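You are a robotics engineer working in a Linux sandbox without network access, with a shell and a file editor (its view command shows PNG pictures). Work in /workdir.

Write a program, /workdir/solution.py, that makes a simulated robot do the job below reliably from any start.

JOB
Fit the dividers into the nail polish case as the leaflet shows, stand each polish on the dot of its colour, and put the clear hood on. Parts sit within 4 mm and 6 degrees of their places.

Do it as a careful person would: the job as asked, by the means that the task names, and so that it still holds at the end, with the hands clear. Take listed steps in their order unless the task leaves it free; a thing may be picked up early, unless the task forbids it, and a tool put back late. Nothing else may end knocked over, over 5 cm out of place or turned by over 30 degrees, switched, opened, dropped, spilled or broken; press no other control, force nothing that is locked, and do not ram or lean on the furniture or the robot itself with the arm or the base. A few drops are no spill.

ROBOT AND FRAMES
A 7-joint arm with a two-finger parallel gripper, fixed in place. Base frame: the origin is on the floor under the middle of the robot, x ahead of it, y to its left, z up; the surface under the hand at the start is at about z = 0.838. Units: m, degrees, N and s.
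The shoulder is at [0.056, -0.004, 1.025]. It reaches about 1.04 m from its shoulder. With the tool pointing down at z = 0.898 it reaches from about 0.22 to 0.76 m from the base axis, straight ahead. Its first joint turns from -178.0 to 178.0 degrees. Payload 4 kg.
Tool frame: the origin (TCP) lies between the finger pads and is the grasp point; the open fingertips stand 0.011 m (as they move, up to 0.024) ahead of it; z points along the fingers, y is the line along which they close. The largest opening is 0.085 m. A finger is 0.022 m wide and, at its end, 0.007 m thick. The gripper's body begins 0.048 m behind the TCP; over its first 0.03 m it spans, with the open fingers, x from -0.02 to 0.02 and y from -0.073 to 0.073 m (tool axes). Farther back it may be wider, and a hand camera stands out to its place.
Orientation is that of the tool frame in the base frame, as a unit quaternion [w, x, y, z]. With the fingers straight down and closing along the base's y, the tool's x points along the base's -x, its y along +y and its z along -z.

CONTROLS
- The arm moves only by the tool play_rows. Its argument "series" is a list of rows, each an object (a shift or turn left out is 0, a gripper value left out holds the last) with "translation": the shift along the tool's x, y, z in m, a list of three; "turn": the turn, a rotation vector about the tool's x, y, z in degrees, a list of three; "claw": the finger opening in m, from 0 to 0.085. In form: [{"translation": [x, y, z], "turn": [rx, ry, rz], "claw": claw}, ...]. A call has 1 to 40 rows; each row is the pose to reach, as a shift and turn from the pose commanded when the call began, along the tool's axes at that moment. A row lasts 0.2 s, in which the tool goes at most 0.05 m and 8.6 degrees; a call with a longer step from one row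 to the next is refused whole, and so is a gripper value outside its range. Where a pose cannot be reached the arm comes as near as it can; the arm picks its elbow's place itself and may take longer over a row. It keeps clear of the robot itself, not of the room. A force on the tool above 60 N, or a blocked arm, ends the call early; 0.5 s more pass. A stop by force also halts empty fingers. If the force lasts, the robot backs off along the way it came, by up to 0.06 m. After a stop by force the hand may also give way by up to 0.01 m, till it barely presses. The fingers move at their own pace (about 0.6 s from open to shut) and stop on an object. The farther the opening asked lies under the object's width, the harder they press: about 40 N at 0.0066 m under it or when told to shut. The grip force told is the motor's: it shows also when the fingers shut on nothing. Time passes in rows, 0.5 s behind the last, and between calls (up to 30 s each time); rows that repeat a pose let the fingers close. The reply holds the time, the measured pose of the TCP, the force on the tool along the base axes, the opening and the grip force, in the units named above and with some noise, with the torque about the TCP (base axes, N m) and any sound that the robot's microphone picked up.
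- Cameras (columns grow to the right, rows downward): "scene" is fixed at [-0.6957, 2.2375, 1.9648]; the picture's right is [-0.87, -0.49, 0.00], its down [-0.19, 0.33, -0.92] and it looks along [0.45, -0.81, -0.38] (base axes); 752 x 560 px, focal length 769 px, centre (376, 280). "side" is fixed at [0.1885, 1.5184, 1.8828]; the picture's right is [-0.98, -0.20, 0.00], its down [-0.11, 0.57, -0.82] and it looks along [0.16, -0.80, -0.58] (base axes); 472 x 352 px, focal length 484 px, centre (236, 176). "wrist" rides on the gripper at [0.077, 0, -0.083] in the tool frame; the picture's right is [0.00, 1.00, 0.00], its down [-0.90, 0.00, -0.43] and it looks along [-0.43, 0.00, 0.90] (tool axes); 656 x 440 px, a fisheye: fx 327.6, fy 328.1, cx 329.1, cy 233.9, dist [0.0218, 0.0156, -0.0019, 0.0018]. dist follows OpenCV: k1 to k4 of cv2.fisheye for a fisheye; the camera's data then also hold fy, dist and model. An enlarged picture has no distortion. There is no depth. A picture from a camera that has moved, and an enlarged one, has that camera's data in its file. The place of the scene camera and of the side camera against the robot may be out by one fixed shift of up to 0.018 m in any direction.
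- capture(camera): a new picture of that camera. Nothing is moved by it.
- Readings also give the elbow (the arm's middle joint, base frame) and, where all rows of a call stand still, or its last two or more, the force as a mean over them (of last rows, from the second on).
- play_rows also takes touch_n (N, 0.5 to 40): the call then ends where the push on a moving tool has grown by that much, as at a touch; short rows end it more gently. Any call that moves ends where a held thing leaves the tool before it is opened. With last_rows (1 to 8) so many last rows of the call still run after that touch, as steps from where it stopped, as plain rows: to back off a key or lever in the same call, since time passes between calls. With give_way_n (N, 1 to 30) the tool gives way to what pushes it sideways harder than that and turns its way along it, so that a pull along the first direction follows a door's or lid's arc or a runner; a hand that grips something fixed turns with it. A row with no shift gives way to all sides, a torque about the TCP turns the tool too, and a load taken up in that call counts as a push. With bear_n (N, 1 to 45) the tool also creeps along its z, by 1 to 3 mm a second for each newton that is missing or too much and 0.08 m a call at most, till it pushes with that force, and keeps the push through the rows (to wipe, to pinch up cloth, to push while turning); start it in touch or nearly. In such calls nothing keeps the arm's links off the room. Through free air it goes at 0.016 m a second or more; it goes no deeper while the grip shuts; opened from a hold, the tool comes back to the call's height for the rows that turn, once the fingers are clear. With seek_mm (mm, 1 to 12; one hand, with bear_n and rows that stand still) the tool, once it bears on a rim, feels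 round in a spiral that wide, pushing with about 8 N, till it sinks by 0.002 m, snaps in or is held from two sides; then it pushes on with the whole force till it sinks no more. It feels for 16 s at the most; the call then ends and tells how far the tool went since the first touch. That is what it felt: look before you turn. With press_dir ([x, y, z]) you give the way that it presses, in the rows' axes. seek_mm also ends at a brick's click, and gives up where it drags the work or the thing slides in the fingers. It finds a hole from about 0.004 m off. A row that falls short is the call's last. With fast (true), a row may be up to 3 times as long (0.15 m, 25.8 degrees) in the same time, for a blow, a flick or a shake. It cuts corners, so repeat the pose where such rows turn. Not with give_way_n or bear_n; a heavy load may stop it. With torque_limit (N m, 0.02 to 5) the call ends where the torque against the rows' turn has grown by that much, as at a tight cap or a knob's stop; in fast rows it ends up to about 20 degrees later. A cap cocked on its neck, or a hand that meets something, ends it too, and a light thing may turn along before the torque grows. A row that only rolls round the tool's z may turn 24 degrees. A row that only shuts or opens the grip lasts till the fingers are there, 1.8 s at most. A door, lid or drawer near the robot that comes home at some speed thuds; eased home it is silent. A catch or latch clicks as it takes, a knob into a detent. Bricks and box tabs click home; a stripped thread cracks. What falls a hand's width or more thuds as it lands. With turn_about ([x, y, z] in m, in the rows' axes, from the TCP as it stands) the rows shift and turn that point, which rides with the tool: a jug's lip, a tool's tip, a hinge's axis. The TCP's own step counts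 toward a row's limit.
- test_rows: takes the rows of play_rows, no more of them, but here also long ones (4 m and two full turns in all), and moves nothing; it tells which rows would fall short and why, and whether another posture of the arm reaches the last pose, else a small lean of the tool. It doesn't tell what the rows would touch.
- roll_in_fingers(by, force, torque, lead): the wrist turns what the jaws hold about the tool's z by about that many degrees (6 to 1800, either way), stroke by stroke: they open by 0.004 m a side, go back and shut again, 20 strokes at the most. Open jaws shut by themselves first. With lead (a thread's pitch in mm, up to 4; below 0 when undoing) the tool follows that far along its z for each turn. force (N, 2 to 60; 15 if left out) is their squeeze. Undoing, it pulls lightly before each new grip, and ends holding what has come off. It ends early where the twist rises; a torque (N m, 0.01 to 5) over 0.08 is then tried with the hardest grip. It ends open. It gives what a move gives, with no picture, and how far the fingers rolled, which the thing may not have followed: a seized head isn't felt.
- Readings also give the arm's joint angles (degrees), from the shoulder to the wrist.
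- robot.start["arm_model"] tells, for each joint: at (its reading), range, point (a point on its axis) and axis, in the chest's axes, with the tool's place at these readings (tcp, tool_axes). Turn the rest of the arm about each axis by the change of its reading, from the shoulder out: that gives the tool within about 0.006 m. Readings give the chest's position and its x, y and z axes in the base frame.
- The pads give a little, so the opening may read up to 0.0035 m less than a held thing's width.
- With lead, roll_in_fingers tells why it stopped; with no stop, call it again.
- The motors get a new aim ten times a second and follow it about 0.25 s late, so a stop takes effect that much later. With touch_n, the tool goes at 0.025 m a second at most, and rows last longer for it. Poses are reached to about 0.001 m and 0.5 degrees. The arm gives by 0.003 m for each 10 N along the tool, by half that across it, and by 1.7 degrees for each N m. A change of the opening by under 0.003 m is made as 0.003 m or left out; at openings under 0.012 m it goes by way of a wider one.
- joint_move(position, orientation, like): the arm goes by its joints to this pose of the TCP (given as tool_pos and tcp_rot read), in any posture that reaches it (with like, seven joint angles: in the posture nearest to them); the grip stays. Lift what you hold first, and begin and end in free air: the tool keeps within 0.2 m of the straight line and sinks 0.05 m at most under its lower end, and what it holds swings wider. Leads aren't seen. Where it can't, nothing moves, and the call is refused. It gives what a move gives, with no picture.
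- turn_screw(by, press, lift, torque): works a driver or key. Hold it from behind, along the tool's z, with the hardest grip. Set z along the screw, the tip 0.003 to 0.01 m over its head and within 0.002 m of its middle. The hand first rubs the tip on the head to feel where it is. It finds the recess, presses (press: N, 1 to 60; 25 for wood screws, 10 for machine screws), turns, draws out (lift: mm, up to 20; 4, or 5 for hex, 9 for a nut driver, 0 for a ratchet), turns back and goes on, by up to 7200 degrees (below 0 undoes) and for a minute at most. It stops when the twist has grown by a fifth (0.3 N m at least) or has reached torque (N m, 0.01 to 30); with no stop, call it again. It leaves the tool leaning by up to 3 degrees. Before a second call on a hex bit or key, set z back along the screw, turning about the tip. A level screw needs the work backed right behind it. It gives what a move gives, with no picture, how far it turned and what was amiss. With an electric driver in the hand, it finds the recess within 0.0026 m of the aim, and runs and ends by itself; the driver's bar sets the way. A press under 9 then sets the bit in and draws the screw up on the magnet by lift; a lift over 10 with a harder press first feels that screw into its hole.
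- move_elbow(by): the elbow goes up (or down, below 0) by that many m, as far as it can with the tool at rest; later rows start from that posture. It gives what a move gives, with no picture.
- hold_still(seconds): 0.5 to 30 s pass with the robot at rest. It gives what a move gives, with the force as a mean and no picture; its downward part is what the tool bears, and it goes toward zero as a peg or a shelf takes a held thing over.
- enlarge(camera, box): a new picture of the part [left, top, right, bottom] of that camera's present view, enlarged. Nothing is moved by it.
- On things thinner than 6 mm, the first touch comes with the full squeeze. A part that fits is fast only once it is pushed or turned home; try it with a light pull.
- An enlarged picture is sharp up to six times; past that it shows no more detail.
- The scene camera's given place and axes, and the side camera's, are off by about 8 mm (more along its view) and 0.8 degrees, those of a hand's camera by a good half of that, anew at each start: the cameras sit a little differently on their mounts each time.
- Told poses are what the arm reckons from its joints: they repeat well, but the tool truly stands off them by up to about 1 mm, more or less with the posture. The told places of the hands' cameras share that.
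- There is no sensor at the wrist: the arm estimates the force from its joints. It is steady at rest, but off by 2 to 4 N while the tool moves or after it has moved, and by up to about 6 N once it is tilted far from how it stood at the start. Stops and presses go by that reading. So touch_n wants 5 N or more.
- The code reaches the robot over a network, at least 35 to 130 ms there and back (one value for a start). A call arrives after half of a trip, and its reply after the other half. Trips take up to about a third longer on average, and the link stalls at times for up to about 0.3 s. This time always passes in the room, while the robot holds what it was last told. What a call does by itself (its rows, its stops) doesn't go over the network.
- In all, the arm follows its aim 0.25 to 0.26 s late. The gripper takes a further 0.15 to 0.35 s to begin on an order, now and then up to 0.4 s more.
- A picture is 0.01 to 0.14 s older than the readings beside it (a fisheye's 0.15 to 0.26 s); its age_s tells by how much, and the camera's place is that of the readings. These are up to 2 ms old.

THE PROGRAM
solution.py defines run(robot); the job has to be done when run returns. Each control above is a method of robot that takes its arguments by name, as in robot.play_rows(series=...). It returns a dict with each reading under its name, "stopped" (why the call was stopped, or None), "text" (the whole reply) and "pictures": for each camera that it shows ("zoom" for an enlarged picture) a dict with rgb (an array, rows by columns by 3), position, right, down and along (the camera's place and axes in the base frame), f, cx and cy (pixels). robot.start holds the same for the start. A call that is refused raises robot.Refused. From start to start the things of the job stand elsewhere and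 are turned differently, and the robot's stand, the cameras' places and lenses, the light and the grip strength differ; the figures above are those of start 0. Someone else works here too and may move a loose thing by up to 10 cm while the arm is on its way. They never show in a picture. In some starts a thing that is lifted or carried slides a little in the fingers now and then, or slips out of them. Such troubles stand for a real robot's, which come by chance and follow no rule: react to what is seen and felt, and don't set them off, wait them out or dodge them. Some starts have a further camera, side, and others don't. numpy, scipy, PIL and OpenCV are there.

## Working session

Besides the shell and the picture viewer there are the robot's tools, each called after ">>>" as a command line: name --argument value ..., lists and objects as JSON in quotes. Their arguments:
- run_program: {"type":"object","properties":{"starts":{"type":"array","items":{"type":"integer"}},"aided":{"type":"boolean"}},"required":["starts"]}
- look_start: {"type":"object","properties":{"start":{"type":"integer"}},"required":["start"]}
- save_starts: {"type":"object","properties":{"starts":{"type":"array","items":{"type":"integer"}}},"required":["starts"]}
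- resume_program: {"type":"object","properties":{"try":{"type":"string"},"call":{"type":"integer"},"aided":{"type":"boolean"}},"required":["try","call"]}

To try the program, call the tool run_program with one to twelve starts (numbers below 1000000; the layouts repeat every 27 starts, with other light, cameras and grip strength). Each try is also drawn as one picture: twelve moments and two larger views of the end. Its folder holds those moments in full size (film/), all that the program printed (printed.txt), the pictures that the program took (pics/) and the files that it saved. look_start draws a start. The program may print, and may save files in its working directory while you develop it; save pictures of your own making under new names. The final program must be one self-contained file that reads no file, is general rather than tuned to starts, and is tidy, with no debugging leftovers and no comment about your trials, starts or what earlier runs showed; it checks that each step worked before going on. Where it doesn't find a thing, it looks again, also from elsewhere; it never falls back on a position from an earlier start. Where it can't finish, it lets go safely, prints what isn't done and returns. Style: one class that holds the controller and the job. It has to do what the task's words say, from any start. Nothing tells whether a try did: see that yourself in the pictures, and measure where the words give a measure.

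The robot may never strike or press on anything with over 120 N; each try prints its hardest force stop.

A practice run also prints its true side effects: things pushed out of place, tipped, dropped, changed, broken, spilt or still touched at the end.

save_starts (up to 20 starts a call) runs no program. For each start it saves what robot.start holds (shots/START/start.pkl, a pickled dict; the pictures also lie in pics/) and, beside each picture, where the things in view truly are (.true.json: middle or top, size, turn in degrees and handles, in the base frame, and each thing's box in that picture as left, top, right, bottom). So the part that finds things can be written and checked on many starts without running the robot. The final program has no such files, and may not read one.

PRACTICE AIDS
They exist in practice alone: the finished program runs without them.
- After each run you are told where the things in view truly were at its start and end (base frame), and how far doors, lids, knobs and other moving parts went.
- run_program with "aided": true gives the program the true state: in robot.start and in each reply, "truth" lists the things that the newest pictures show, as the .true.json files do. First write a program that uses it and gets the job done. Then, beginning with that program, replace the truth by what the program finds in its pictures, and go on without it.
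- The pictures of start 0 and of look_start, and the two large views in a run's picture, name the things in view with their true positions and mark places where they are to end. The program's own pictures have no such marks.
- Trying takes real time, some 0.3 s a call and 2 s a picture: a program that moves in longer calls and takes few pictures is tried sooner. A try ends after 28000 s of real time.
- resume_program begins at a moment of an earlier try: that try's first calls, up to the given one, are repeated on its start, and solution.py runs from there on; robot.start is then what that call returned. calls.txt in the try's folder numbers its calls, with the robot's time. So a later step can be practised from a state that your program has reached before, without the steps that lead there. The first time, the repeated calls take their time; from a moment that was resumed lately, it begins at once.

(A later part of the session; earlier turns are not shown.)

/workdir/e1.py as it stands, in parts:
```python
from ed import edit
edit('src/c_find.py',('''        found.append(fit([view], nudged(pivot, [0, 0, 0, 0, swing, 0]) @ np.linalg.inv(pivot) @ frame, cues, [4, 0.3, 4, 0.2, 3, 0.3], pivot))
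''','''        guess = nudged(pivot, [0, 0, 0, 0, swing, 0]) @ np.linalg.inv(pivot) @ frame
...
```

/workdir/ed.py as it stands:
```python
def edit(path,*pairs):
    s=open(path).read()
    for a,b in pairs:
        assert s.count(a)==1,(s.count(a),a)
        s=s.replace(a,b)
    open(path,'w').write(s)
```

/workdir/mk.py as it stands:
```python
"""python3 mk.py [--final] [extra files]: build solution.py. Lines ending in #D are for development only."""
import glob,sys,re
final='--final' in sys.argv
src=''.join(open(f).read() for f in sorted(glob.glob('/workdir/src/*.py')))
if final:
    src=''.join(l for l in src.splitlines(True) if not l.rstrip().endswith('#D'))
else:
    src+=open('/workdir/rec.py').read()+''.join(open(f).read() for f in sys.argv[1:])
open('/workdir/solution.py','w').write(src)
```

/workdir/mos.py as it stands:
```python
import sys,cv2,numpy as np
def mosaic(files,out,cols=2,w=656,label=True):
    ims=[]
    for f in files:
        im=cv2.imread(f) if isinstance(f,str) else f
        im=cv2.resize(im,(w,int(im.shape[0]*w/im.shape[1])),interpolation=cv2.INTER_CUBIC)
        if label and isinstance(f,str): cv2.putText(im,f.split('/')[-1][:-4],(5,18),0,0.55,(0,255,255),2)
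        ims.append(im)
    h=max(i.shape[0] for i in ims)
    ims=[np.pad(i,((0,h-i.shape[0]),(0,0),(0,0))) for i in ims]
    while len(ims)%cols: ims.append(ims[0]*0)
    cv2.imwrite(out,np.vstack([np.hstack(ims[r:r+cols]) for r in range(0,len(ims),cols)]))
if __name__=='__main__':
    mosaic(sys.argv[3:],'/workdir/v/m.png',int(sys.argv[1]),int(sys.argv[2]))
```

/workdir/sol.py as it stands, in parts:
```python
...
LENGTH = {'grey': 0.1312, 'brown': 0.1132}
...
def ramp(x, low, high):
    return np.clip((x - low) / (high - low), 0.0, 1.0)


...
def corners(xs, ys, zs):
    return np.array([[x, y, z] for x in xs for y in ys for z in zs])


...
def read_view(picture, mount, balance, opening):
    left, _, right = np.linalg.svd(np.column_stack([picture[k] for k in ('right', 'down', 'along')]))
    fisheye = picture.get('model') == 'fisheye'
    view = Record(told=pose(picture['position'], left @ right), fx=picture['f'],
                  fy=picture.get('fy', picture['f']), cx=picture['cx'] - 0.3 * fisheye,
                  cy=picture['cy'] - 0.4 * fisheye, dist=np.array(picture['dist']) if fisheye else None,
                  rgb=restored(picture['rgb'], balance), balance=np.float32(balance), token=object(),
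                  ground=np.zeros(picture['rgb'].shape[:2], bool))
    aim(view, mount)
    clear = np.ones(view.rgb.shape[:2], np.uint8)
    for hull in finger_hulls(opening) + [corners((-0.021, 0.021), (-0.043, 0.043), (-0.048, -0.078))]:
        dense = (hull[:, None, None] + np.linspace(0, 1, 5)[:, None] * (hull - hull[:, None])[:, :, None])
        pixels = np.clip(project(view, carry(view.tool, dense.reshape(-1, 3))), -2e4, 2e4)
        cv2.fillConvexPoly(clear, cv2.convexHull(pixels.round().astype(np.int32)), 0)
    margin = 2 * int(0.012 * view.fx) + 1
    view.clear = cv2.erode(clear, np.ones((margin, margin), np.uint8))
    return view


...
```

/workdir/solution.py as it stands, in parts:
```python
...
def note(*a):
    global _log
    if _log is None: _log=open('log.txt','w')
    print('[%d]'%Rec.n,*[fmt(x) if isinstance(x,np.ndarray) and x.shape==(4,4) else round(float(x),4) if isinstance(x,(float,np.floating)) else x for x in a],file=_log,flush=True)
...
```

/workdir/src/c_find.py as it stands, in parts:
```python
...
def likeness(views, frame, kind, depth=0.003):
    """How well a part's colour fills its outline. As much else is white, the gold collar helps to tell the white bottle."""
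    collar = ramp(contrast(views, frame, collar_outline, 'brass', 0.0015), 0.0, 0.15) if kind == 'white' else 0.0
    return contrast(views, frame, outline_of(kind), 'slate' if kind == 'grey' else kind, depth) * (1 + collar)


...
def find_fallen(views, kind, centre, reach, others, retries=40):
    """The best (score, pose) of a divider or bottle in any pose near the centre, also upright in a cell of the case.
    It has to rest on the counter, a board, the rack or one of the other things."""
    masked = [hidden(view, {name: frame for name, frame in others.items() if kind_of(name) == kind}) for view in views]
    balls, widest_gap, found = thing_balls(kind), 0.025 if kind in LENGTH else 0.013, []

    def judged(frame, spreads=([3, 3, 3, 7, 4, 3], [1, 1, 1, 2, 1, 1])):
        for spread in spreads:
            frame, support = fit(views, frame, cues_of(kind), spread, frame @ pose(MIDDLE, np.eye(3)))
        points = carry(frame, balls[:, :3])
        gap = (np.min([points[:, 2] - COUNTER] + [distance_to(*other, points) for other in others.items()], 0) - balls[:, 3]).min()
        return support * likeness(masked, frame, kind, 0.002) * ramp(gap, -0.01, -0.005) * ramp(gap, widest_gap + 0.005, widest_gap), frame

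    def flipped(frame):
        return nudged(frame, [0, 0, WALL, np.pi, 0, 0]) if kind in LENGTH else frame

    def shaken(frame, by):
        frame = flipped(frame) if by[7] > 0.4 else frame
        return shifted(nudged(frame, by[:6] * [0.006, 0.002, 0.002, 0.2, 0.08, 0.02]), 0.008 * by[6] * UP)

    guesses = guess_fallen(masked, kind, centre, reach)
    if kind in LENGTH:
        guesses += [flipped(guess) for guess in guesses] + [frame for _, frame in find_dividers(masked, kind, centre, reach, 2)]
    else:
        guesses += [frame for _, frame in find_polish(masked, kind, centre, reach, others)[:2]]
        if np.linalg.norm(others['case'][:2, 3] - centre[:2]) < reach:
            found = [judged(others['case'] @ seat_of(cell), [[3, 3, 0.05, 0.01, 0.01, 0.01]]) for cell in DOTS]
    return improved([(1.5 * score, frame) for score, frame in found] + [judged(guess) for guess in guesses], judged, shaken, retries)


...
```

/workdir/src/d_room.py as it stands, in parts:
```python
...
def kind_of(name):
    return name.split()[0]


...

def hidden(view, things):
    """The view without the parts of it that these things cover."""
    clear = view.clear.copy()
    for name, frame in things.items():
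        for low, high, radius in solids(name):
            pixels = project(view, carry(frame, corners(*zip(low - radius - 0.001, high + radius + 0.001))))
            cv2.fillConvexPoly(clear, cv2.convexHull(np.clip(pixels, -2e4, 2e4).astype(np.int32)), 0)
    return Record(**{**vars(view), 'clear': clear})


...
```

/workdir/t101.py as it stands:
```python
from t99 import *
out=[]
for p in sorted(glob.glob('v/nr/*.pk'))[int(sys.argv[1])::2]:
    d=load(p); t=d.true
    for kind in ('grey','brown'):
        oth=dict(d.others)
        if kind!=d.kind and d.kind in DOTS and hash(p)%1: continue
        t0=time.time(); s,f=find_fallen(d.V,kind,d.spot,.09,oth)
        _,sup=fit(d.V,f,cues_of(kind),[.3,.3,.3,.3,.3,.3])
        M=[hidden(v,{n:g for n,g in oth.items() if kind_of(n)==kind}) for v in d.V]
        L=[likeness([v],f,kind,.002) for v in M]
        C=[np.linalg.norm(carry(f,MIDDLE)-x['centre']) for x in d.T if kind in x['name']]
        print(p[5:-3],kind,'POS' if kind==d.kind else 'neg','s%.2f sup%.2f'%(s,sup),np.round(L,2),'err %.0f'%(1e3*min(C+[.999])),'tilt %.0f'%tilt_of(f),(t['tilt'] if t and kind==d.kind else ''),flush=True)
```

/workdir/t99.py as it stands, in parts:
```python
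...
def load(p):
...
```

```bash
cd /workdir && python3 - <<'E'
from ed import edit
edit('src/c_find.py',
("""        return support * likeness(masked, frame, kind, 0.002) * ramp(gap, -0.01, -0.005) * ramp(gap, widest_gap + 0.005, widest_gap), frame
""","""        return support * colour_of(frame) * ramp(gap, -0.01, -0.005) * ramp(gap, widest_gap + 0.005, widest_gap), frame
"""),
("""    def judged(frame, spreads=([3, 3, 3, 7, 4, 3], [1, 1, 1, 2, 1, 1])):
""","""    def colour_of(frame):
        \"\"\"A divider's flat face may lose its colour in a glare, so that its best views count most.\"\"\"
        if kind not in LENGTH:
            return likeness(masked, frame, kind, 0.002)
        return np.sqrt(np.mean([max(likeness([view], frame, kind, 0.002), 0.0) ** 2 for view in masked])) / 0.9

    def judged(frame, spreads=([3, 3, 3, 7, 4, 3], [1, 1, 1, 2, 1, 1])):
"""),
("""    masked = [hidden(view, {name: frame for name, frame in others.items() if kind_of(name) == kind}) for view in views]
""","""    masked = [hidden(view, {name: frame for name, frame in others.items() if kind_of(name) == kind}, 0.003) for view in views]
"""))
edit('src/d_room.py',
("def hidden(view, things):","def hidden(view, things, margin=0.001):"),
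("corners(*zip(low - radius - 0.001, high + radius + 0.001))","corners(*zip(low - radius - margin, high + radius + margin))"))
E
export OMP_NUM_THREADS=1; (timeout 550 python3 t101.py 0 > v/a0.txt &  timeout 550 python3 t101.py 1 > v/a1.txt; wait); cat v/a0.txt v/a1.txt | grep POS | sort -k4 | head -22; cat v/a0.txt v/a1.txt | grep neg | sort -k4 | tail -8
```

```text
035_197_311 brown POS s0.05 sup0.32 [ 0.23  0.06 -0.01] err 18 tilt 22 90
035_197_381 brown POS s0.07 sup0.38 [0.24 0.13 0.13] err 12 tilt 133 90
035_197_299 brown POS s0.14 sup0.43 [0.04 0.49 0.07] err 19 tilt 161 90
035_197_240 brown POS s0.20 sup0.76 [-0.16  0.41 -0.13] err 1 tilt 94 90
035_196_154 grey POS s0.30 sup0.70 [0.27 0.32 0.48] err 2 tilt 0 0
035_197_234 brown POS s0.30 sup0.81 [0.29 0.44 0.23] err 1 tilt 180 0
035_197_375 brown POS s0.30 sup0.82 [0.3  0.47 0.13] err 1 tilt 0 0
035_197_305 brown POS s0.32 sup0.82 [0.34 0.47 0.19] err 1 tilt 180 0
035_199_203 grey POS s0.35 sup0.84 [0.42 0.38 0.37] err 2 tilt 81 90
035_201_77 brown POS s0.39 sup0.87 [ 0.42  0.55 -0.09] err 1 tilt 1 0
035_201_213 brown POS s0.41 sup0.89 [0.46 0.55 0.03] err 1 tilt 0 0
034_191_216 grey POS s0.42 sup0.80 [0.45 0.4  0.56] err 1 tilt 58 58
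034_193_305 brown POS s0.44 sup0.92 [ 0.41  0.6  -0.01] err 1 tilt 1 0
034_191_228 grey POS s0.46 sup0.79 [0.47 0.56 0.53] err 2 tilt 58 57
035_197_363 brown POS s0.46 sup0.83 [ 0.01  0.87 -0.15] err 0 tilt 89 90
034_190_254 brown POS s0.47 sup0.82 [-0.06  0.7   0.57] err 1 tilt 86 90
035_197_369 brown POS s0.47 sup0.83 [-0.    0.88 -0.06] err 1 tilt 87 90
035_197_293 brown POS s0.47 sup0.84 [-0.    0.87 -0.13] err 1 tilt 89 90
034_192_259 brown POS s0.47 sup0.94 [0.2  0.53 0.52] err 2 tilt 7 7
034_191_204 grey POS s0.48 sup0.75 [0.49 0.65 0.57] err 1 tilt 56 56
035_197_222 brown POS s0.48 sup0.82 [ 0.05  0.9  -0.19] err 1 tilt 82 90
035_197_434 brown POS s0.48 sup0.84 [-0.    0.89 -0.18] err 0 tilt 87 90
035_199_706 grey neg s0.12 sup0.79 [0.15 0.02 0.19] err 43 tilt 13 
034_191_228 brown neg s0.15 sup0.77 [0.2  0.28 0.26] err 3 tilt 168 
035_200_668 brown neg s0.18 sup0.58 [ 0.37  0.18 -0.01] err 58 tilt 90 
034_191_204 brown neg s0.18 sup0.71 [0.16 0.25 0.35] err 3 tilt 168 
035_199_700 grey neg s0.22 sup0.71 [ 0.48 -0.09  0.09] err 48 tilt 6 
034_190_138 brown neg s0.22 sup0.76 [0.17 0.17 0.37] err 4 tilt 169 
035_199_820 brown neg s0.23 sup0.49 [0.09 0.68 0.06] err 49 tilt 108 
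034_194_190 brown neg s0.33 sup0.71 [0.4  0.25 0.44] err 5 tilt 170 
```

```bash
cd /workdir && python3 - <<'E'
from ed import edit
edit('src/c_find.py',("return np.sqrt(np.mean([max(likeness([view], frame, kind, 0.002), 0.0) ** 2 for view in masked])) / 0.9","return 1.1 * np.sqrt(np.mean([max(likeness([view], frame, kind, 0.002), 0.0) ** 2 for view in masked]))"))
E
python3 mk.py --final && cp solution.py v/sol_036.py && python3 -c "import solution" && grep -c "note(" solution.py; grep -n "self.last\|dump(" solution.py; df -h /workdir | tail -1
```

```text
0
/dev/vda        252G  9.6G   72G  12% /
```

>>> run_program --starts '[202,203,204,205,206,207,208,209]' --aided false

```text
start 202: the program ran to its end; ended at 631 s after 346 calls; force stops 0; side effects: none; picture: runs/036_start202/film.png
truly, at the start (base frame, m): nail polish case middle [0.492, -0.012, 0.861], turned 6.0 degrees; long grey divider middle [0.549, -0.139, 0.863], turned -5.0 degrees; short brown divider middle [0.542, -0.214, 0.863], turned -5.0 degrees; long grey divider middle [0.545, -0.177, 0.863], turned -5.0 degrees; short brown divider middle [0.539, -0.252, 0.863], turned -5.0 degrees; blue nail polish middle [0.542, 0.208, 0.882], turned 45.0 degrees; yellow nail polish middle [0.486, 0.362, 0.882], turned -21.0 degrees; pink nail polish middle [0.536, 0.116, 0.882], turned 80.0 degrees; teal nail polish middle [0.464, 0.146, 0.882], turned -36.0 degrees; red nail polish middle [0.602, 0.239, 0.882], turned 29.0 degrees; white nail polish middle [0.575, 0.38, 0.882], turned -27.0 degrees; purple nail polish middle [0.54, 0.296, 0.882], turned -86.0 degrees; orange nail polish middle [0.612, 0.17, 0.882], turned -128.0 degrees; green nail polish middle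 [0.593, 0.33, 0.882], turned -86.0 degrees; clear hood middle [0.53, -0.352, 0.898], turned -95.0 degrees; divider board middle [0.537, -0.274, 0.848], turned -95.0 degrees
truly, at the end (base frame, m): nail polish case middle [0.492, -0.012, 0.861], turned 6.0 degrees; long grey divider middle [0.49, 0.008, 0.867], turned 6.0 degrees; short brown divider middle [0.515, -0.009, 0.867], turned -84.0 degrees; long grey divider middle [0.495, -0.032, 0.867], turned 6.0 degrees; short brown divider middle [0.469, -0.015, 0.867], turned -83.0 degrees; blue nail polish middle [0.488, 0.028, 0.886], turned 21.0 degrees; yellow nail polish middle [0.543, -0.047, 0.886], turned -180.0 degrees; pink nail polish middle [0.448, -0.017, 0.886], turned 11.0 degrees; teal nail polish middle [0.534, 0.033, 0.886], turned -44.0 degrees; red nail polish middle [0.451, -0.055, 0.886], turned -114.0 degrees; white nail polish middle [0.492, -0.012, 0.886], turned -37.0 degrees; purple nail polish middle [0.442, 0.023, 0.886], turned -109.0 degrees; orange nail polish middle [0.498, -0.05, 0.886], turned 103.0 degrees; green nail polish middle [0.539, -0.007, 0.886], turned -64.0 degrees; clear hood middle [0.493, -0.012, 0.902], turned 7.0 degrees; straightener jaw middle [0.75, -0.071, 0.886], turned to 8.0 degrees (shut 0.0, open 8.0)
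truly, parts that move: wax warmer dial turns from 0 (shut) to 180 (open) degrees: 0 at the start, 0 to 0 on the way, 0 at the end; straightener jaw turns from 0 (shut) to 8 (open) degrees: 8 at the start, 8 to 8 on the way, 8 at the end; steamer nozzle turns from 0 (shut) to 30 (open) degrees: -0 at the start, -0 to -0 on the way, -0 at the end; make-up mirror head turns from 0 (shut) to 25 (open) degrees: 0 at the start, 0 to 0 on the way, 0 at the end
The case is assembled.

start 203: the program ran to its end; ended at 643 s after 353 calls; force stops 0; side effects: none; picture: runs/036_start203/film.png
truly, at the start (base frame, m): nail polish case middle [0.46, 0.341, 0.861], turned -41.0 degrees; long grey divider middle [0.553, 0.263, 0.863], turned 44.0 degrees; short brown divider middle [0.606, 0.208, 0.863], turned 44.0 degrees; long grey divider middle [0.579, 0.236, 0.863], turned 44.0 degrees; short brown divider middle [0.632, 0.181, 0.863], turned 44.0 degrees; blue nail polish middle [0.157, 0.634, 0.882], turned -50.0 degrees; yellow nail polish middle [0.196, 0.588, 0.882], turned -50.0 degrees; pink nail polish middle [0.232, 0.529, 0.882], turned -16.0 degrees; teal nail polish middle [0.306, 0.456, 0.882], turned -74.0 degrees; red nail polish middle [0.319, 0.646, 0.882], turned 177.0 degrees; white nail polish middle [0.294, 0.565, 0.882], turned -23.0 degrees; purple nail polish middle [0.243, 0.616, 0.882], turned 171.0 degrees; orange nail polish middle [0.375, 0.567, 0.882], turned 85.0 degrees; green nail polish middle [0.24, 0.704, 0.882], turned 148.0 degrees; clear hood middle [0.702, 0.109, 0.898], turned -46.0 degrees; polish board middle [0.279, 0.579, 0.842], turned -50.0 degrees
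truly, at the end (base frame, m): nail polish case middle [0.46, 0.341, 0.861], turned -41.0 degrees; long grey divider middle [0.473, 0.356, 0.867], turned -41.0 degrees; short brown divider middle [0.478, 0.326, 0.867], turned 49.0 degrees; long grey divider middle [0.447, 0.326, 0.867], turned -41.0 degrees; short brown divider middle [0.442, 0.357, 0.867], turned 48.0 degrees; blue nail polish middle [0.487, 0.371, 0.886], turned -62.0 degrees; yellow nail polish middle [0.468, 0.281, 0.886], turned -46.0 degrees; pink nail polish middle [0.424, 0.373, 0.886], turned -42.0 degrees; teal nail polish middle [0.521, 0.342, 0.886], turned -101.0 degrees; red nail polish middle [0.398, 0.341, 0.886], turned 134.0 degrees; white nail polish middle [0.459, 0.342, 0.886], turned -49.0 degrees; purple nail polish middle [0.452, 0.402, 0.886], turned 160.0 degrees; orange nail polish middle [0.434, 0.312, 0.886], turned -61.0 degrees; green nail polish middle [0.496, 0.31, 0.886], turned 106.0 degrees; clear hood middle [0.46, 0.341, 0.902], turned -41.0 degrees; straightener jaw middle [0.651, 0.48, 0.886], turned to 8.0 degrees (shut 0.0, open 8.0)
truly, parts that move: wax warmer dial turns from 0 (shut) to 180 (open) degrees: 0 at the start, 0 to 0 on the way, 0 at the end; straightener jaw turns from 0 (shut) to 8 (open) degrees: 8 at the start, 8 to 8 on the way, 8 at the end; steamer nozzle turns from 0 (shut) to 30 (open) degrees: -0 at the start, -0 to -0 on the way, -0 at the end; make-up mirror head turns from 0 (shut) to 25 (open) degrees: 0 at the start, 0 to 0 on the way, 0 at the end; hair straightener switch slides from 0 (shut) to 10 (open) mm: 0 at the start, 0 to 0 on the way, 0 at the end
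The case is assembled.

start 204: the program ran to its end; ended at 879 s after 467 calls; force stops 0; side effects: np short on the floor; picture: runs/036_start204/film.png
truly, at the start (base frame, m): nail polish case middle [0.55, 0.0, 0.861], turned -90.0 degrees; long grey divider middle [0.532, -0.15, 0.863], turned 1.0 degrees; short brown divider middle [0.533, -0.226, 0.863], turned 1.0 degrees; long grey divider middle [0.533, -0.188, 0.863], turned 1.0 degrees; short brown divider middle [0.534, -0.264, 0.863], turned 1.0 degrees; blue nail polish middle [0.404, 0.303, 0.852], turned -91.0 degrees; yellow nail polish middle [0.402, 0.153, 0.852], turned 90.0 degrees; pink nail polish middle [0.566, 0.128, 0.882], turned -110.0 degrees; teal nail polish middle [0.632, 0.138, 0.882], turned 51.0 degrees; red nail polish middle [0.568, 0.193, 0.882], turned -154.0 degrees; white nail polish middle [0.546, 0.272, 0.882], turned 72.0 degrees; purple nail polish middle [0.614, 0.378, 0.882], turned -167.0 degrees; orange nail polish middle [0.54, 0.368, 0.882], turned -92.0 degrees; green nail polish middle [0.626, 0.298, 0.882], turned 173.0 degrees; clear hood middle [0.536, -0.364, 0.898], turned -89.0 degrees; divider board middle [0.534, -0.286, 0.848], turned -89.0 degrees
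truly, at the end (base frame, m): nail polish case middle [0.55, 0.0, 0.861], turned -90.0 degrees; long grey divider middle [0.57, 0.0, 0.867], turned -90.0 degrees; short brown divider middle [0.551, -0.024, 0.867], turned 0.0 degrees; long grey divider middle [0.53, -0.001, 0.867], turned 90.0 degrees; short brown divider middle [0.181, -0.385, 0.002], turned 97.0 degrees; blue nail polish middle [0.404, 0.303, 0.852], turned -91.0 degrees; yellow nail polish middle [0.402, 0.153, 0.852], turned 90.0 degrees; pink nail polish middle [0.566, 0.128, 0.882], turned -110.0 degrees; teal nail polish middle [0.632, 0.138, 0.882], turned 51.0 degrees; red nail polish middle [0.568, 0.193, 0.882], turned -154.0 degrees; white nail polish middle [0.546, 0.272, 0.882], turned 72.0 degrees; purple nail polish middle [0.614, 0.378, 0.882], turned -167.0 degrees; orange nail polish middle [0.54, 0.368, 0.882], turned -92.0 degrees; green nail polish middle [0.626, 0.298, 0.882], turned 173.0 degrees; clear hood middle [0.318, -0.384, 0.89], turned -89.0 degrees; perfume bottle middle [0.864, -0.135, 1.288], turned -88.0 degrees
truly, parts that move: wax warmer dial turns from 0 (shut) to 180 (open) degrees: 0 at the start, 0 to 0 on the way, 0 at the end; straightener jaw turns from 0 (shut) to 8 (open) degrees: 8 at the start, 8 to 8 on the way, 8 at the end; steamer nozzle turns from 0 (shut) to 30 (open) degrees: -0 at the start, -0 to -0 on the way, -0 at the end; make-up mirror head turns from 0 (shut) to 25 (open) degrees: 0 at the start, 0 to 0 on the way, 0 at the end; hair straightener switch slides from 0 (shut) to 10 (open) mm: 0 at the start, 0 to 0 on the way, 0 at the end; hair drawer slides from 0 (shut) to 360 (open) mm: 0 at the start, 0 to 0 on the way, 0 at the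 end
Trouble: the brown 2 part slipped out of the fingers
Trouble: the brown 2 part is not where it should be
Trouble: the brown 2 part slipped out of the fingers
Trouble: the brown 2 part is not in sight
Trouble: the brown 2 part is not in sight
Not done: brown 2, teal, blue, purple, green, white, pink, yellow, orange, red, hood

start 205: the program ran to its end; ended at 891 s after 485 calls; force stops 0; side effects: none; picture: runs/036_start205/film.png
truly, at the start (base frame, m): nail polish case middle [0.389, 0.46, 0.861], turned -45.0 degrees; long grey divider middle [0.549, 0.368, 0.863], turned 42.0 degrees; short brown divider middle [0.6, 0.312, 0.863], turned 42.0 degrees; long grey divider middle [0.575, 0.34, 0.863], turned 42.0 degrees; short brown divider middle [0.626, 0.284, 0.863], turned 42.0 degrees; blue nail polish middle [0.074, 0.693, 0.882], turned 122.0 degrees; yellow nail polish middle [0.111, 0.657, 0.882], turned 163.0 degrees; pink nail polish middle [0.218, 0.613, 0.882], turned 140.0 degrees; teal nail polish middle [0.328, 0.602, 0.882], turned -170.0 degrees; red nail polish middle [0.26, 0.585, 0.882], turned 130.0 degrees; white nail polish middle [0.17, 0.636, 0.882], turned 53.0 degrees; purple nail polish middle [0.161, 0.486, 0.852], turned -46.0 degrees; orange nail polish middle [0.254, 0.681, 0.882], turned -140.0 degrees; green nail polish middle [0.16, 0.791, 0.882], turned 146.0 degrees; clear hood middle [0.693, 0.21, 0.898], turned -48.0 degrees
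truly, at the end (base frame, m): nail polish case middle [0.389, 0.46, 0.861], turned -45.0 degrees; long grey divider middle [0.403, 0.474, 0.867], turned 135.0 degrees; short brown divider middle [0.404, 0.443, 0.867], turned 45.0 degrees; long grey divider middle [0.375, 0.446, 0.867], turned 135.0 degrees; short brown divider middle [0.373, 0.477, 0.867], turned 45.0 degrees; blue nail polish middle [0.417, 0.488, 0.886], turned -74.0 degrees; yellow nail polish middle [0.393, 0.399, 0.886], turned 132.0 degrees; pink nail polish middle [0.356, 0.493, 0.886], turned 109.0 degrees; teal nail polish middle [0.45, 0.456, 0.886], turned -140.0 degrees; red nail polish middle [0.328, 0.465, 0.886], turned 100.0 degrees; white nail polish middle [0.389, 0.46, 0.886], turned 23.0 degrees; purple nail polish middle [0.385, 0.52, 0.886], turned -173.0 degrees; orange nail polish middle [0.36, 0.432, 0.886], turned 175.0 degrees; green nail polish middle [0.421, 0.427, 0.886], turned 56.0 degrees; clear hood middle [0.39, 0.461, 0.902], turned -45.0 degrees; straightener jaw middle [0.58, 0.551, 0.886], turned to 8.0 degrees (shut 0.0, open 8.0)
truly, parts that move: straightener jaw turns from 0 (shut) to 8 (open) degrees: 8 at the start, 8 to 8 on the way, 8 at the end; wax warmer dial turns from 0 (shut) to 180 (open) degrees: 0 at the start, 0 to 0 on the way, 0 at the end; steamer nozzle turns from 0 (shut) to 30 (open) degrees: -0 at the start, -0 to -0 on the way, -0 at the end; make-up mirror head turns from 0 (shut) to 25 (open) degrees: 0 at the start, 0 to 0 on the way, 0 at the end; nail drawer slides from 0 (shut) to 360 (open) mm: 0 at the start, 0 to 0 on the way, 0 at the end; facial steamer power button slides from 0 (shut) to 2 (open) mm: -0 at the start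, -0 to -0 on the way, -0 at the end
Trouble: the brown 2 part slipped out of the fingers
Trouble: the fingers missed the hood part
The case is assembled.

start 206: the program ran to its end; ended at 684 s after 362 calls; force stops 0; side effects: none; picture: runs/036_start206/film.png
truly, at the start (base frame, m): nail polish case middle [0.441, 0.36, 0.861], turned -51.0 degrees; long grey divider middle [0.537, 0.275, 0.863], turned 48.0 degrees; short brown divider middle [0.593, 0.224, 0.863], turned 48.0 degrees; long grey divider middle [0.565, 0.25, 0.863], turned 48.0 degrees; short brown divider middle [0.621, 0.199, 0.863], turned 48.0 degrees; blue nail polish middle [0.163, 0.594, 0.882], turned -167.0 degrees; yellow nail polish middle [0.297, 0.588, 0.882], turned -88.0 degrees; pink nail polish middle [0.236, 0.533, 0.882], turned 164.0 degrees; teal nail polish middle [0.33, 0.431, 0.882], turned 58.0 degrees; red nail polish middle [0.339, 0.536, 0.882], turned -18.0 degrees; white nail polish middle [0.217, 0.691, 0.882], turned 151.0 degrees; purple nail polish middle [0.256, 0.486, 0.882], turned 30.0 degrees; orange nail polish middle [0.377, 0.494, 0.882], turned 80.0 degrees; green nail polish middle [0.331, 0.694, 0.852], turned 129.0 degrees; clear hood middle [0.695, 0.132, 0.898], turned -42.0 degrees
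truly, at the end (base frame, m): nail polish case middle [0.441, 0.36, 0.861], turned -51.0 degrees; long grey divider middle [0.457, 0.372, 0.867], turned 129.0 degrees; short brown divider middle [0.455, 0.341, 0.867], turned 39.0 degrees; long grey divider middle [0.426, 0.347, 0.867], turned 128.0 degrees; short brown divider middle [0.427, 0.378, 0.867], turned -141.0 degrees; blue nail polish middle [0.473, 0.385, 0.886], turned -98.0 degrees; yellow nail polish middle [0.438, 0.299, 0.886], turned -139.0 degrees; pink nail polish middle [0.412, 0.395, 0.886], turned 157.0 degrees; teal nail polish middle [0.499, 0.349, 0.886], turned -53.0 degrees; red nail polish middle [0.382, 0.37, 0.886], turned -85.0 degrees; white nail polish middle [0.439, 0.359, 0.886], turned 25.0 degrees; purple nail polish middle [0.444, 0.42, 0.886], turned 84.0 degrees; orange nail polish middle [0.409, 0.336, 0.886], turned -2.0 degrees; green nail polish middle [0.47, 0.323, 0.886], turned 179.0 degrees; clear hood middle [0.442, 0.36, 0.902], turned -52.0 degrees; straightener jaw middle [0.651, 0.48, 0.886], turned to 8.0 degrees (shut 0.0, open 8.0)
truly, parts that move: wax warmer dial turns from 0 (shut) to 180 (open) degrees: 0 at the start, 0 to 0 on the way, 0 at the end; straightener jaw turns from 0 (shut) to 8 (open) degrees: 8 at the start, 8 to 8 on the way, 8 at the end; steamer nozzle turns from 0 (shut) to 30 (open) degrees: -0 at the start, -0 to -0 on the way, -0 at the end; make-up mirror head turns from 0 (shut) to 25 (open) degrees: 0 at the start, 0 to 0 on the way, 0 at the end; nail drawer slides from 0 (shut) to 360 (open) mm: 0 at the start, 0 to 0 on the way, 0 at the end; facial steamer power button slides from 0 (shut) to 2 (open) mm: -0 at the start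, -0 to -0 on the way, -0 at the end
The case is assembled.

start 207: the program ran to its end; ended at 1155 s after 641 calls; force stops 0; side effects: none; picture: runs/036_start207/film.png
truly, at the start (base frame, m): nail polish case middle [0.542, -0.185, 0.861], turned -98.0 degrees; long grey divider middle [0.651, -0.337, 0.863], turned -2.0 degrees; short brown divider middle [0.648, -0.413, 0.863], turned -2.0 degrees; long grey divider middle [0.649, -0.375, 0.863], turned -2.0 degrees; short brown divider middle [0.646, -0.451, 0.863], turned -2.0 degrees; blue nail polish middle [0.466, 0.215, 0.852], turned -86.0 degrees; yellow nail polish middle [0.559, 0.042, 0.882], turned -86.0 degrees; pink nail polish middle [0.675, -0.025, 0.882], turned -131.0 degrees; teal nail polish middle [0.454, 0.096, 0.852], turned 91.0 degrees; red nail polish middle [0.682, 0.06, 0.882], turned 175.0 degrees; white nail polish middle [0.618, 0.062, 0.882], turned -106.0 degrees; purple nail polish middle [0.584, 0.119, 0.882], turned 172.0 degrees; orange nail polish middle [0.682, 0.11, 0.882], turned -2.0 degrees; green nail polish middle [0.645, 0.214, 0.882], turned 136.0 degrees; clear hood middle [0.643, -0.551, 0.898], turned -92.0 degrees; polish board middle [0.605, 0.105, 0.842], turned -90.0 degrees
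truly, at the end (base frame, m): nail polish case middle [0.542, -0.18, 0.861], turned -99.0 degrees; long grey divider middle [0.562, -0.184, 0.867], turned -99.0 degrees; short brown divider middle [0.539, -0.204, 0.867], turned -9.0 degrees; long grey divider middle [0.522, -0.178, 0.867], turned -99.0 degrees; short brown divider middle [0.546, -0.158, 0.867], turned -9.0 degrees; blue nail polish middle [0.582, -0.186, 0.886], turned 48.0 degrees; yellow nail polish middle [0.496, -0.219, 0.886], turned -111.0 degrees; pink nail polish middle [0.55, -0.134, 0.886], turned -66.0 degrees; teal nail polish middle [0.573, -0.232, 0.886], turned 99.0 degrees; red nail polish middle [0.51, -0.129, 0.886], turned 15.0 degrees; white nail polish middle [0.542, -0.18, 0.886], turned -146.0 degrees; purple nail polish middle [0.588, -0.141, 0.886], turned 146.0 degrees; orange nail polish middle [0.503, -0.174, 0.886], turned -116.0 degrees; green nail polish middle [0.534, -0.227, 0.886], turned -128.0 degrees; clear hood middle [0.542, -0.181, 0.902], turned -99.0 degrees; straightener jaw middle [0.8, -0.221, 0.886], turned to 8.0 degrees (shut 0.0, open 8.0)
truly, parts that move: straightener jaw turns from 0 (shut) to 8 (open) degrees: 8 at the start, 8 to 8 on the way, 8 at the end; steamer nozzle turns from 0 (shut) to 30 (open) degrees: -0 at the start, -0 to -0 on the way, -0 at the end; make-up mirror head turns from 0 (shut) to 25 (open) degrees: 0 at the start, 0 to 0 on the way, 0 at the end; hair straightener switch slides from 0 (shut) to 10 (open) mm: 0 at the start, 0 to 0 on the way, 0 at the end; nail drawer slides from 0 (shut) to 360 (open) mm: 0 at the start, 0 to 0 on the way, 0 at the end; facial steamer power button slides from 0 (shut) to 2 (open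) mm: -0 at the start, -0 to -0 on the way, -0 at the end; wax warmer dial turns from 0 (shut) to 180 (open) degrees: 0 at the start, 0 to 0 on the way, 0 at the end
Trouble: the grey 2 part slipped out of the fingers
Trouble: the grey 2 part does not go in
Trouble: the brown 1 part slipped out of the fingers
The case is assembled.

start 208: the program ran to its end; ended at 730 s after 402 calls; force stops 0; side effects: none; picture: runs/036_start208/film.png
truly, at the start (base frame, m): nail polish case middle [0.442, 0.384, 0.861], turned -49.0 degrees; long grey divider middle [0.547, 0.292, 0.863], turned 43.0 degrees; short brown divider middle [0.599, 0.237, 0.863], turned 43.0 degrees; long grey divider middle [0.573, 0.264, 0.863], turned 43.0 degrees; short brown divider middle [0.625, 0.209, 0.863], turned 43.0 degrees; blue nail polish middle [0.306, 0.646, 0.882], turned 108.0 degrees; yellow nail polish middle [0.423, 0.542, 0.882], turned -16.0 degrees; pink nail polish middle [0.279, 0.579, 0.882], turned -133.0 degrees; teal nail polish middle [0.136, 0.609, 0.882], turned 140.0 degrees; red nail polish middle [0.197, 0.645, 0.882], turned -115.0 degrees; white nail polish middle [0.153, 0.492, 0.852], turned 138.0 degrees; purple nail polish middle [0.346, 0.534, 0.882], turned -143.0 degrees; orange nail polish middle [0.271, 0.378, 0.852], turned -49.0 degrees; green nail polish middle [0.276, 0.496, 0.882], turned 26.0 degrees; clear hood middle [0.694, 0.136, 0.898], turned -47.0 degrees; polish board middle [0.28, 0.571, 0.842], turned -44.0 degrees
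truly, at the end (base frame, m): nail polish case middle [0.442, 0.384, 0.861], turned -49.0 degrees; long grey divider middle [0.457, 0.397, 0.867], turned 132.0 degrees; short brown divider middle [0.458, 0.367, 0.867], turned 41.0 degrees; long grey divider middle [0.427, 0.371, 0.867], turned 131.0 degrees; short brown divider middle [0.427, 0.402, 0.867], turned 41.0 degrees; blue nail polish middle [0.473, 0.41, 0.886], turned 46.0 degrees; yellow nail polish middle [0.443, 0.323, 0.886], turned -111.0 degrees; pink nail polish middle [0.412, 0.419, 0.886], turned -165.0 degrees; teal nail polish middle [0.503, 0.376, 0.886], turned 152.0 degrees; red nail polish middle [0.382, 0.393, 0.886], turned -29.0 degrees; white nail polish middle [0.443, 0.384, 0.886], turned -147.0 degrees; purple nail polish middle [0.442, 0.445, 0.886], turned -162.0 degrees; orange nail polish middle [0.413, 0.356, 0.886], turned 156.0 degrees; green nail polish middle [0.473, 0.349, 0.886], turned 7.0 degrees; clear hood middle [0.443, 0.385, 0.902], turned -49.0 degrees; straightener jaw middle [0.651, 0.48, 0.886], turned to 8.0 degrees (shut 0.0, open 8.0)
truly, parts that move: wax warmer dial turns from 0 (shut) to 180 (open) degrees: 0 at the start, 0 to 0 on the way, 0 at the end; straightener jaw turns from 0 (shut) to 8 (open) degrees: 8 at the start, 8 to 8 on the way, 8 at the end; steamer nozzle turns from 0 (shut) to 30 (open) degrees: -0 at the start, -0 to -0 on the way, -0 at the end; make-up mirror head turns from 0 (shut) to 25 (open) degrees: 0 at the start, 0 to 0 on the way, 0 at the end; nail drawer slides from 0 (shut) to 360 (open) mm: 0 at the start, 0 to 0 on the way, 0 at the end
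Trouble: the blue part slipped out of the fingers
The case is assembled.

start 209: the program ran to its end; ended at 697 s after 366 calls; force stops 0; side effects: none; picture: runs/036_start209/film.png
truly, at the start (base frame, m): nail polish case middle [0.443, 0.382, 0.861], turned -41.0 degrees; long grey divider middle [0.556, 0.269, 0.863], turned 49.0 degrees; short brown divider middle [0.614, 0.219, 0.863], turned 49.0 degrees; long grey divider middle [0.585, 0.244, 0.863], turned 49.0 degrees; short brown divider middle [0.642, 0.194, 0.863], turned 49.0 degrees; blue nail polish middle [0.14, 0.611, 0.882], turned -43.0 degrees; yellow nail polish middle [0.25, 0.59, 0.882], turned 81.0 degrees; pink nail polish middle [0.408, 0.544, 0.882], turned 143.0 degrees; teal nail polish middle [0.272, 0.489, 0.882], turned -43.0 degrees; red nail polish middle [0.323, 0.632, 0.882], turned 99.0 degrees; white nail polish middle [0.175, 0.575, 0.882], turned 120.0 degrees; purple nail polish middle [0.347, 0.574, 0.882], turned 125.0 degrees; orange nail polish middle [0.32, 0.44, 0.882], turned 108.0 degrees; green nail polish middle [0.315, 0.528, 0.882], turned 121.0 degrees; clear hood middle [0.718, 0.129, 0.898], turned -41.0 degrees; polish board middle [0.267, 0.572, 0.842], turned -43.0 degrees
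truly, at the end (base frame, m): nail polish case middle [0.443, 0.382, 0.861], turned -41.0 degrees; long grey divider middle [0.457, 0.397, 0.867], turned -41.0 degrees; short brown divider middle [0.461, 0.367, 0.867], turned 49.0 degrees; long grey divider middle [0.43, 0.367, 0.867], turned -41.0 degrees; short brown divider middle [0.426, 0.397, 0.867], turned 48.0 degrees; blue nail polish middle [0.47, 0.413, 0.886], turned -40.0 degrees; yellow nail polish middle [0.451, 0.322, 0.886], turned 40.0 degrees; pink nail polish middle [0.409, 0.413, 0.886], turned -34.0 degrees; teal nail polish middle [0.504, 0.382, 0.886], turned -100.0 degrees; red nail polish middle [0.383, 0.383, 0.886], turned -47.0 degrees; white nail polish middle [0.443, 0.382, 0.886], turned 94.0 degrees; purple nail polish middle [0.435, 0.442, 0.886], turned -51.0 degrees; orange nail polish middle [0.417, 0.353, 0.886], turned 96.0 degrees; green nail polish middle [0.478, 0.351, 0.886], turned 95.0 degrees; clear hood middle [0.444, 0.382, 0.902], turned -41.0 degrees; straightener jaw middle [0.651, 0.48, 0.886], turned to 8.0 degrees (shut 0.0, open 8.0)
truly, parts that move: wax warmer dial turns from 0 (shut) to 180 (open) degrees: 0 at the start, 0 to 0 on the way, 0 at the end; straightener jaw turns from 0 (shut) to 8 (open) degrees: 8 at the start, 8 to 8 on the way, 8 at the end; steamer nozzle turns from 0 (shut) to 30 (open) degrees: -0 at the start, -0 to -0 on the way, -0 at the end; make-up mirror head turns from 0 (shut) to 25 (open) degrees: 0 at the start, 0 to 0 on the way, 0 at the end
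Trouble: the arm fell short
The case is assembled.
```

```bash
cd /workdir; ls runs/036_start204 runs/036_start204/film; ls runs/036_start204/pics | wc -l;  ls runs/036_start204/pics | tail -5; head -5 runs/036_start204/calls.txt | cut -c1-400; grep -n -i "left\|slip\|thud" runs/036_start204/calls.txt | cut -c1-300
```

```text
runs/036_start204:
calls.txt
film
film.png
pics
printed.txt
solution.py

runs/036_start204/film:
00_0s.png
01_25s.png
02_65s.png
03_104s.png
04_160s.png
05_199s.png
06_287s.png
07_367s.png
08_516s.png
09_639s.png
10_831s.png
11_879s.png
392
511_zoom.png
513_zoom.json
513_zoom.png
515_zoom.json
515_zoom.png
1 4.8 s play_rows
2 5.9 s play_rows
3 10.9 s play_rows
4 11.6 s play_rows
5 13.8 s play_rows
```

View /workdir/runs/036_start204/film.png

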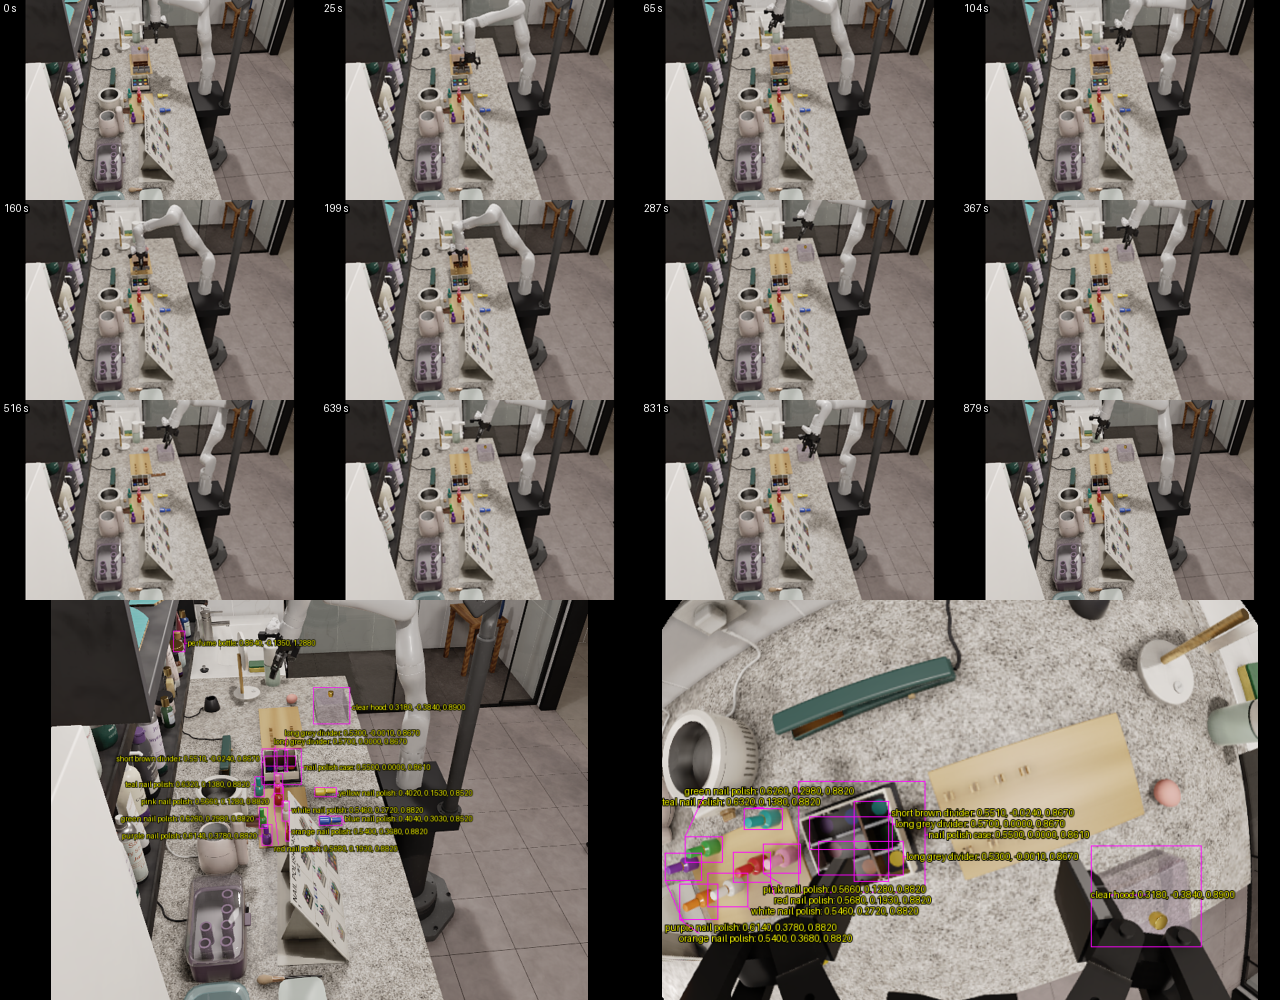

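```bash
cd /workdir && cat > pj.py <<'E'
# python3 pj.py run [lo hi] : list pictures of an unrecorded run; python3 pj.py run show n n n
import sys,glob,json,cv2,numpy as np
from mos import mosaic
run=sys.argv[1]
if len(sys.argv)>2 and sys.argv[2]=='show':
    ims=[]
    for n in sys.argv[3:]:
        p=glob.glob(f'runs/{run}/pics/{int(n):03d}_[zw]*.png')[0]; im=cv2.imread(p); cv2.putText(im,n,(10,40),0,1.3,(0,0,255),3); ims.append(im)
    mosaic(ims,'v/m.png',4 if len(ims)>6 else 3,420)
else:
    lo,hi=(int(a) for a in sys.argv[2:4]) if len(sys.argv)>3 else (0,9999)
    for p in sorted(glob.glob(f'runs/{run}/pics/*.json')):
        n=int(p.split('/')[-1][:3] if p.split('/')[-1][3]=='_' else p.split('/')[-1][:4])
        if lo<=n<=hi and 'zoom' in p:
            d=json.load(open(p)); print(n,np.round(d['position'],2).tolist(),end=' | ')
E
python3 pj.py 036_start204 130 430; cat runs/036_start204/pics/511_zoom.json | cut -c1-600
```

```text
130 [0.51, -0.07, 1.17] | 132 [0.61, -0.22, 1.04] | 140 [0.63, -0.02, 1.04] | 141 [0.63, -0.02, 1.04] | 150 [0.51, 0.07, 1.17] | 152 [0.51, -0.07, 1.17] | 153 [0.51, -0.07, 1.17] | 156 [0.59, -0.42, 1.13] | 164 [0.37, -0.44, 1.12] | 171 [0.37, -0.44, 1.12] | 174 [0.61, -0.26, 1.04] | 219 [0.45, 0.12, 1.27] | 221 [0.51, 0.07, 1.17] | 223 [0.51, -0.07, 1.17] | 224 [0.51, -0.07, 1.17] | 227 [0.45, 0.38, 1.27] | 229 [0.45, 0.16, 1.27] | 231 [0.58, 0.27, 1.27] | 233 [0.47, 0.24, 1.27] | 235 [0.47, 0.02, 1.27] | 237 [0.6, 0.13, 1.27] | 240 [0.42, -0.0, 1.27] | 242 [0.42, -0.22, 1.27] | 244 [0.55, -0.11, 1.27] | 253 [0.42, -0.01, 1.27] | 256 [0.42, -0.23, 1.27] | 258 [0.42, -0.12, 1.27] | 296 [0.45, 0.12, 1.27] | 298 [0.51, 0.07, 1.17] | 300 [0.51, -0.07, 1.17] | 301 [0.51, -0.07, 1.17] | 305 [0.45, 0.38, 1.27] | 307 [0.45, 0.16, 1.27] | 309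 [0.58, 0.27, 1.27] | 311 [0.47, 0.24, 1.27] | 313 [0.47, 0.02, 1.27] | 315 [0.6, 0.13, 1.27] | 318 [0.42, -0.01, 1.27] | 321 [0.42, -0.23, 1.27] | 323 [0.43, -0.12, 1.27] | 325 [0.48, -0.11, 1.07] | 333 [0.25, -0.31, 1.1] | 340 [0.25, -0.31, 1.1] | 343 [0.02, -0.46, 0.92] | 388 [0.45, 0.12, 1.27] | 390 [0.51, 0.07, 1.17] | 392 [0.51, -0.07, 1.17] | 393 [0.51, -0.07, 1.17] | 395 [0.45, 0.38, 1.27] | 397 [0.45, 0.16, 1.27] | 399 [0.58, 0.27, 1.27] | 401 [0.47, 0.24, 1.27] | 403 [0.47, 0.02, 1.27] | 406 [0.6, 0.13, 1.27] | 408 [0.42, 0.11, 1.27] | 410 [0.42, -0.11, 1.27] | 412 [0.52, 0.0, 1.27] | 414 [0.42, -0.28, 1.27] | 417 [0.42, -0.5, 1.27] | 419 [0.42, -0.39, 1.27] | 422 [0.45, 0.11, 1.27] | 424 [0.45, -0.11, 1.27] | 426 [0.58, 0.0, 1.27] | 428 [0.46, -0.06, 1.27] | 430 [0.46, -0.28, 1.27] | {"position": [0.458, -0.0603, 1.2698], "right": [-0.1462, -0.9893, -0.0038], "down": [-0.9852, 0.1453, 0.0913], "along": [-0.0897, 0.0171, -0.9959], "f": 859.6, "cx": 69.3, "cy": 716.1, "age_s": 0.159}
```

```bash
cd /workdir && python3 pj.py 036_start204 show 174 240 253 318 325 333 340 343
```

```text
(no output)
```

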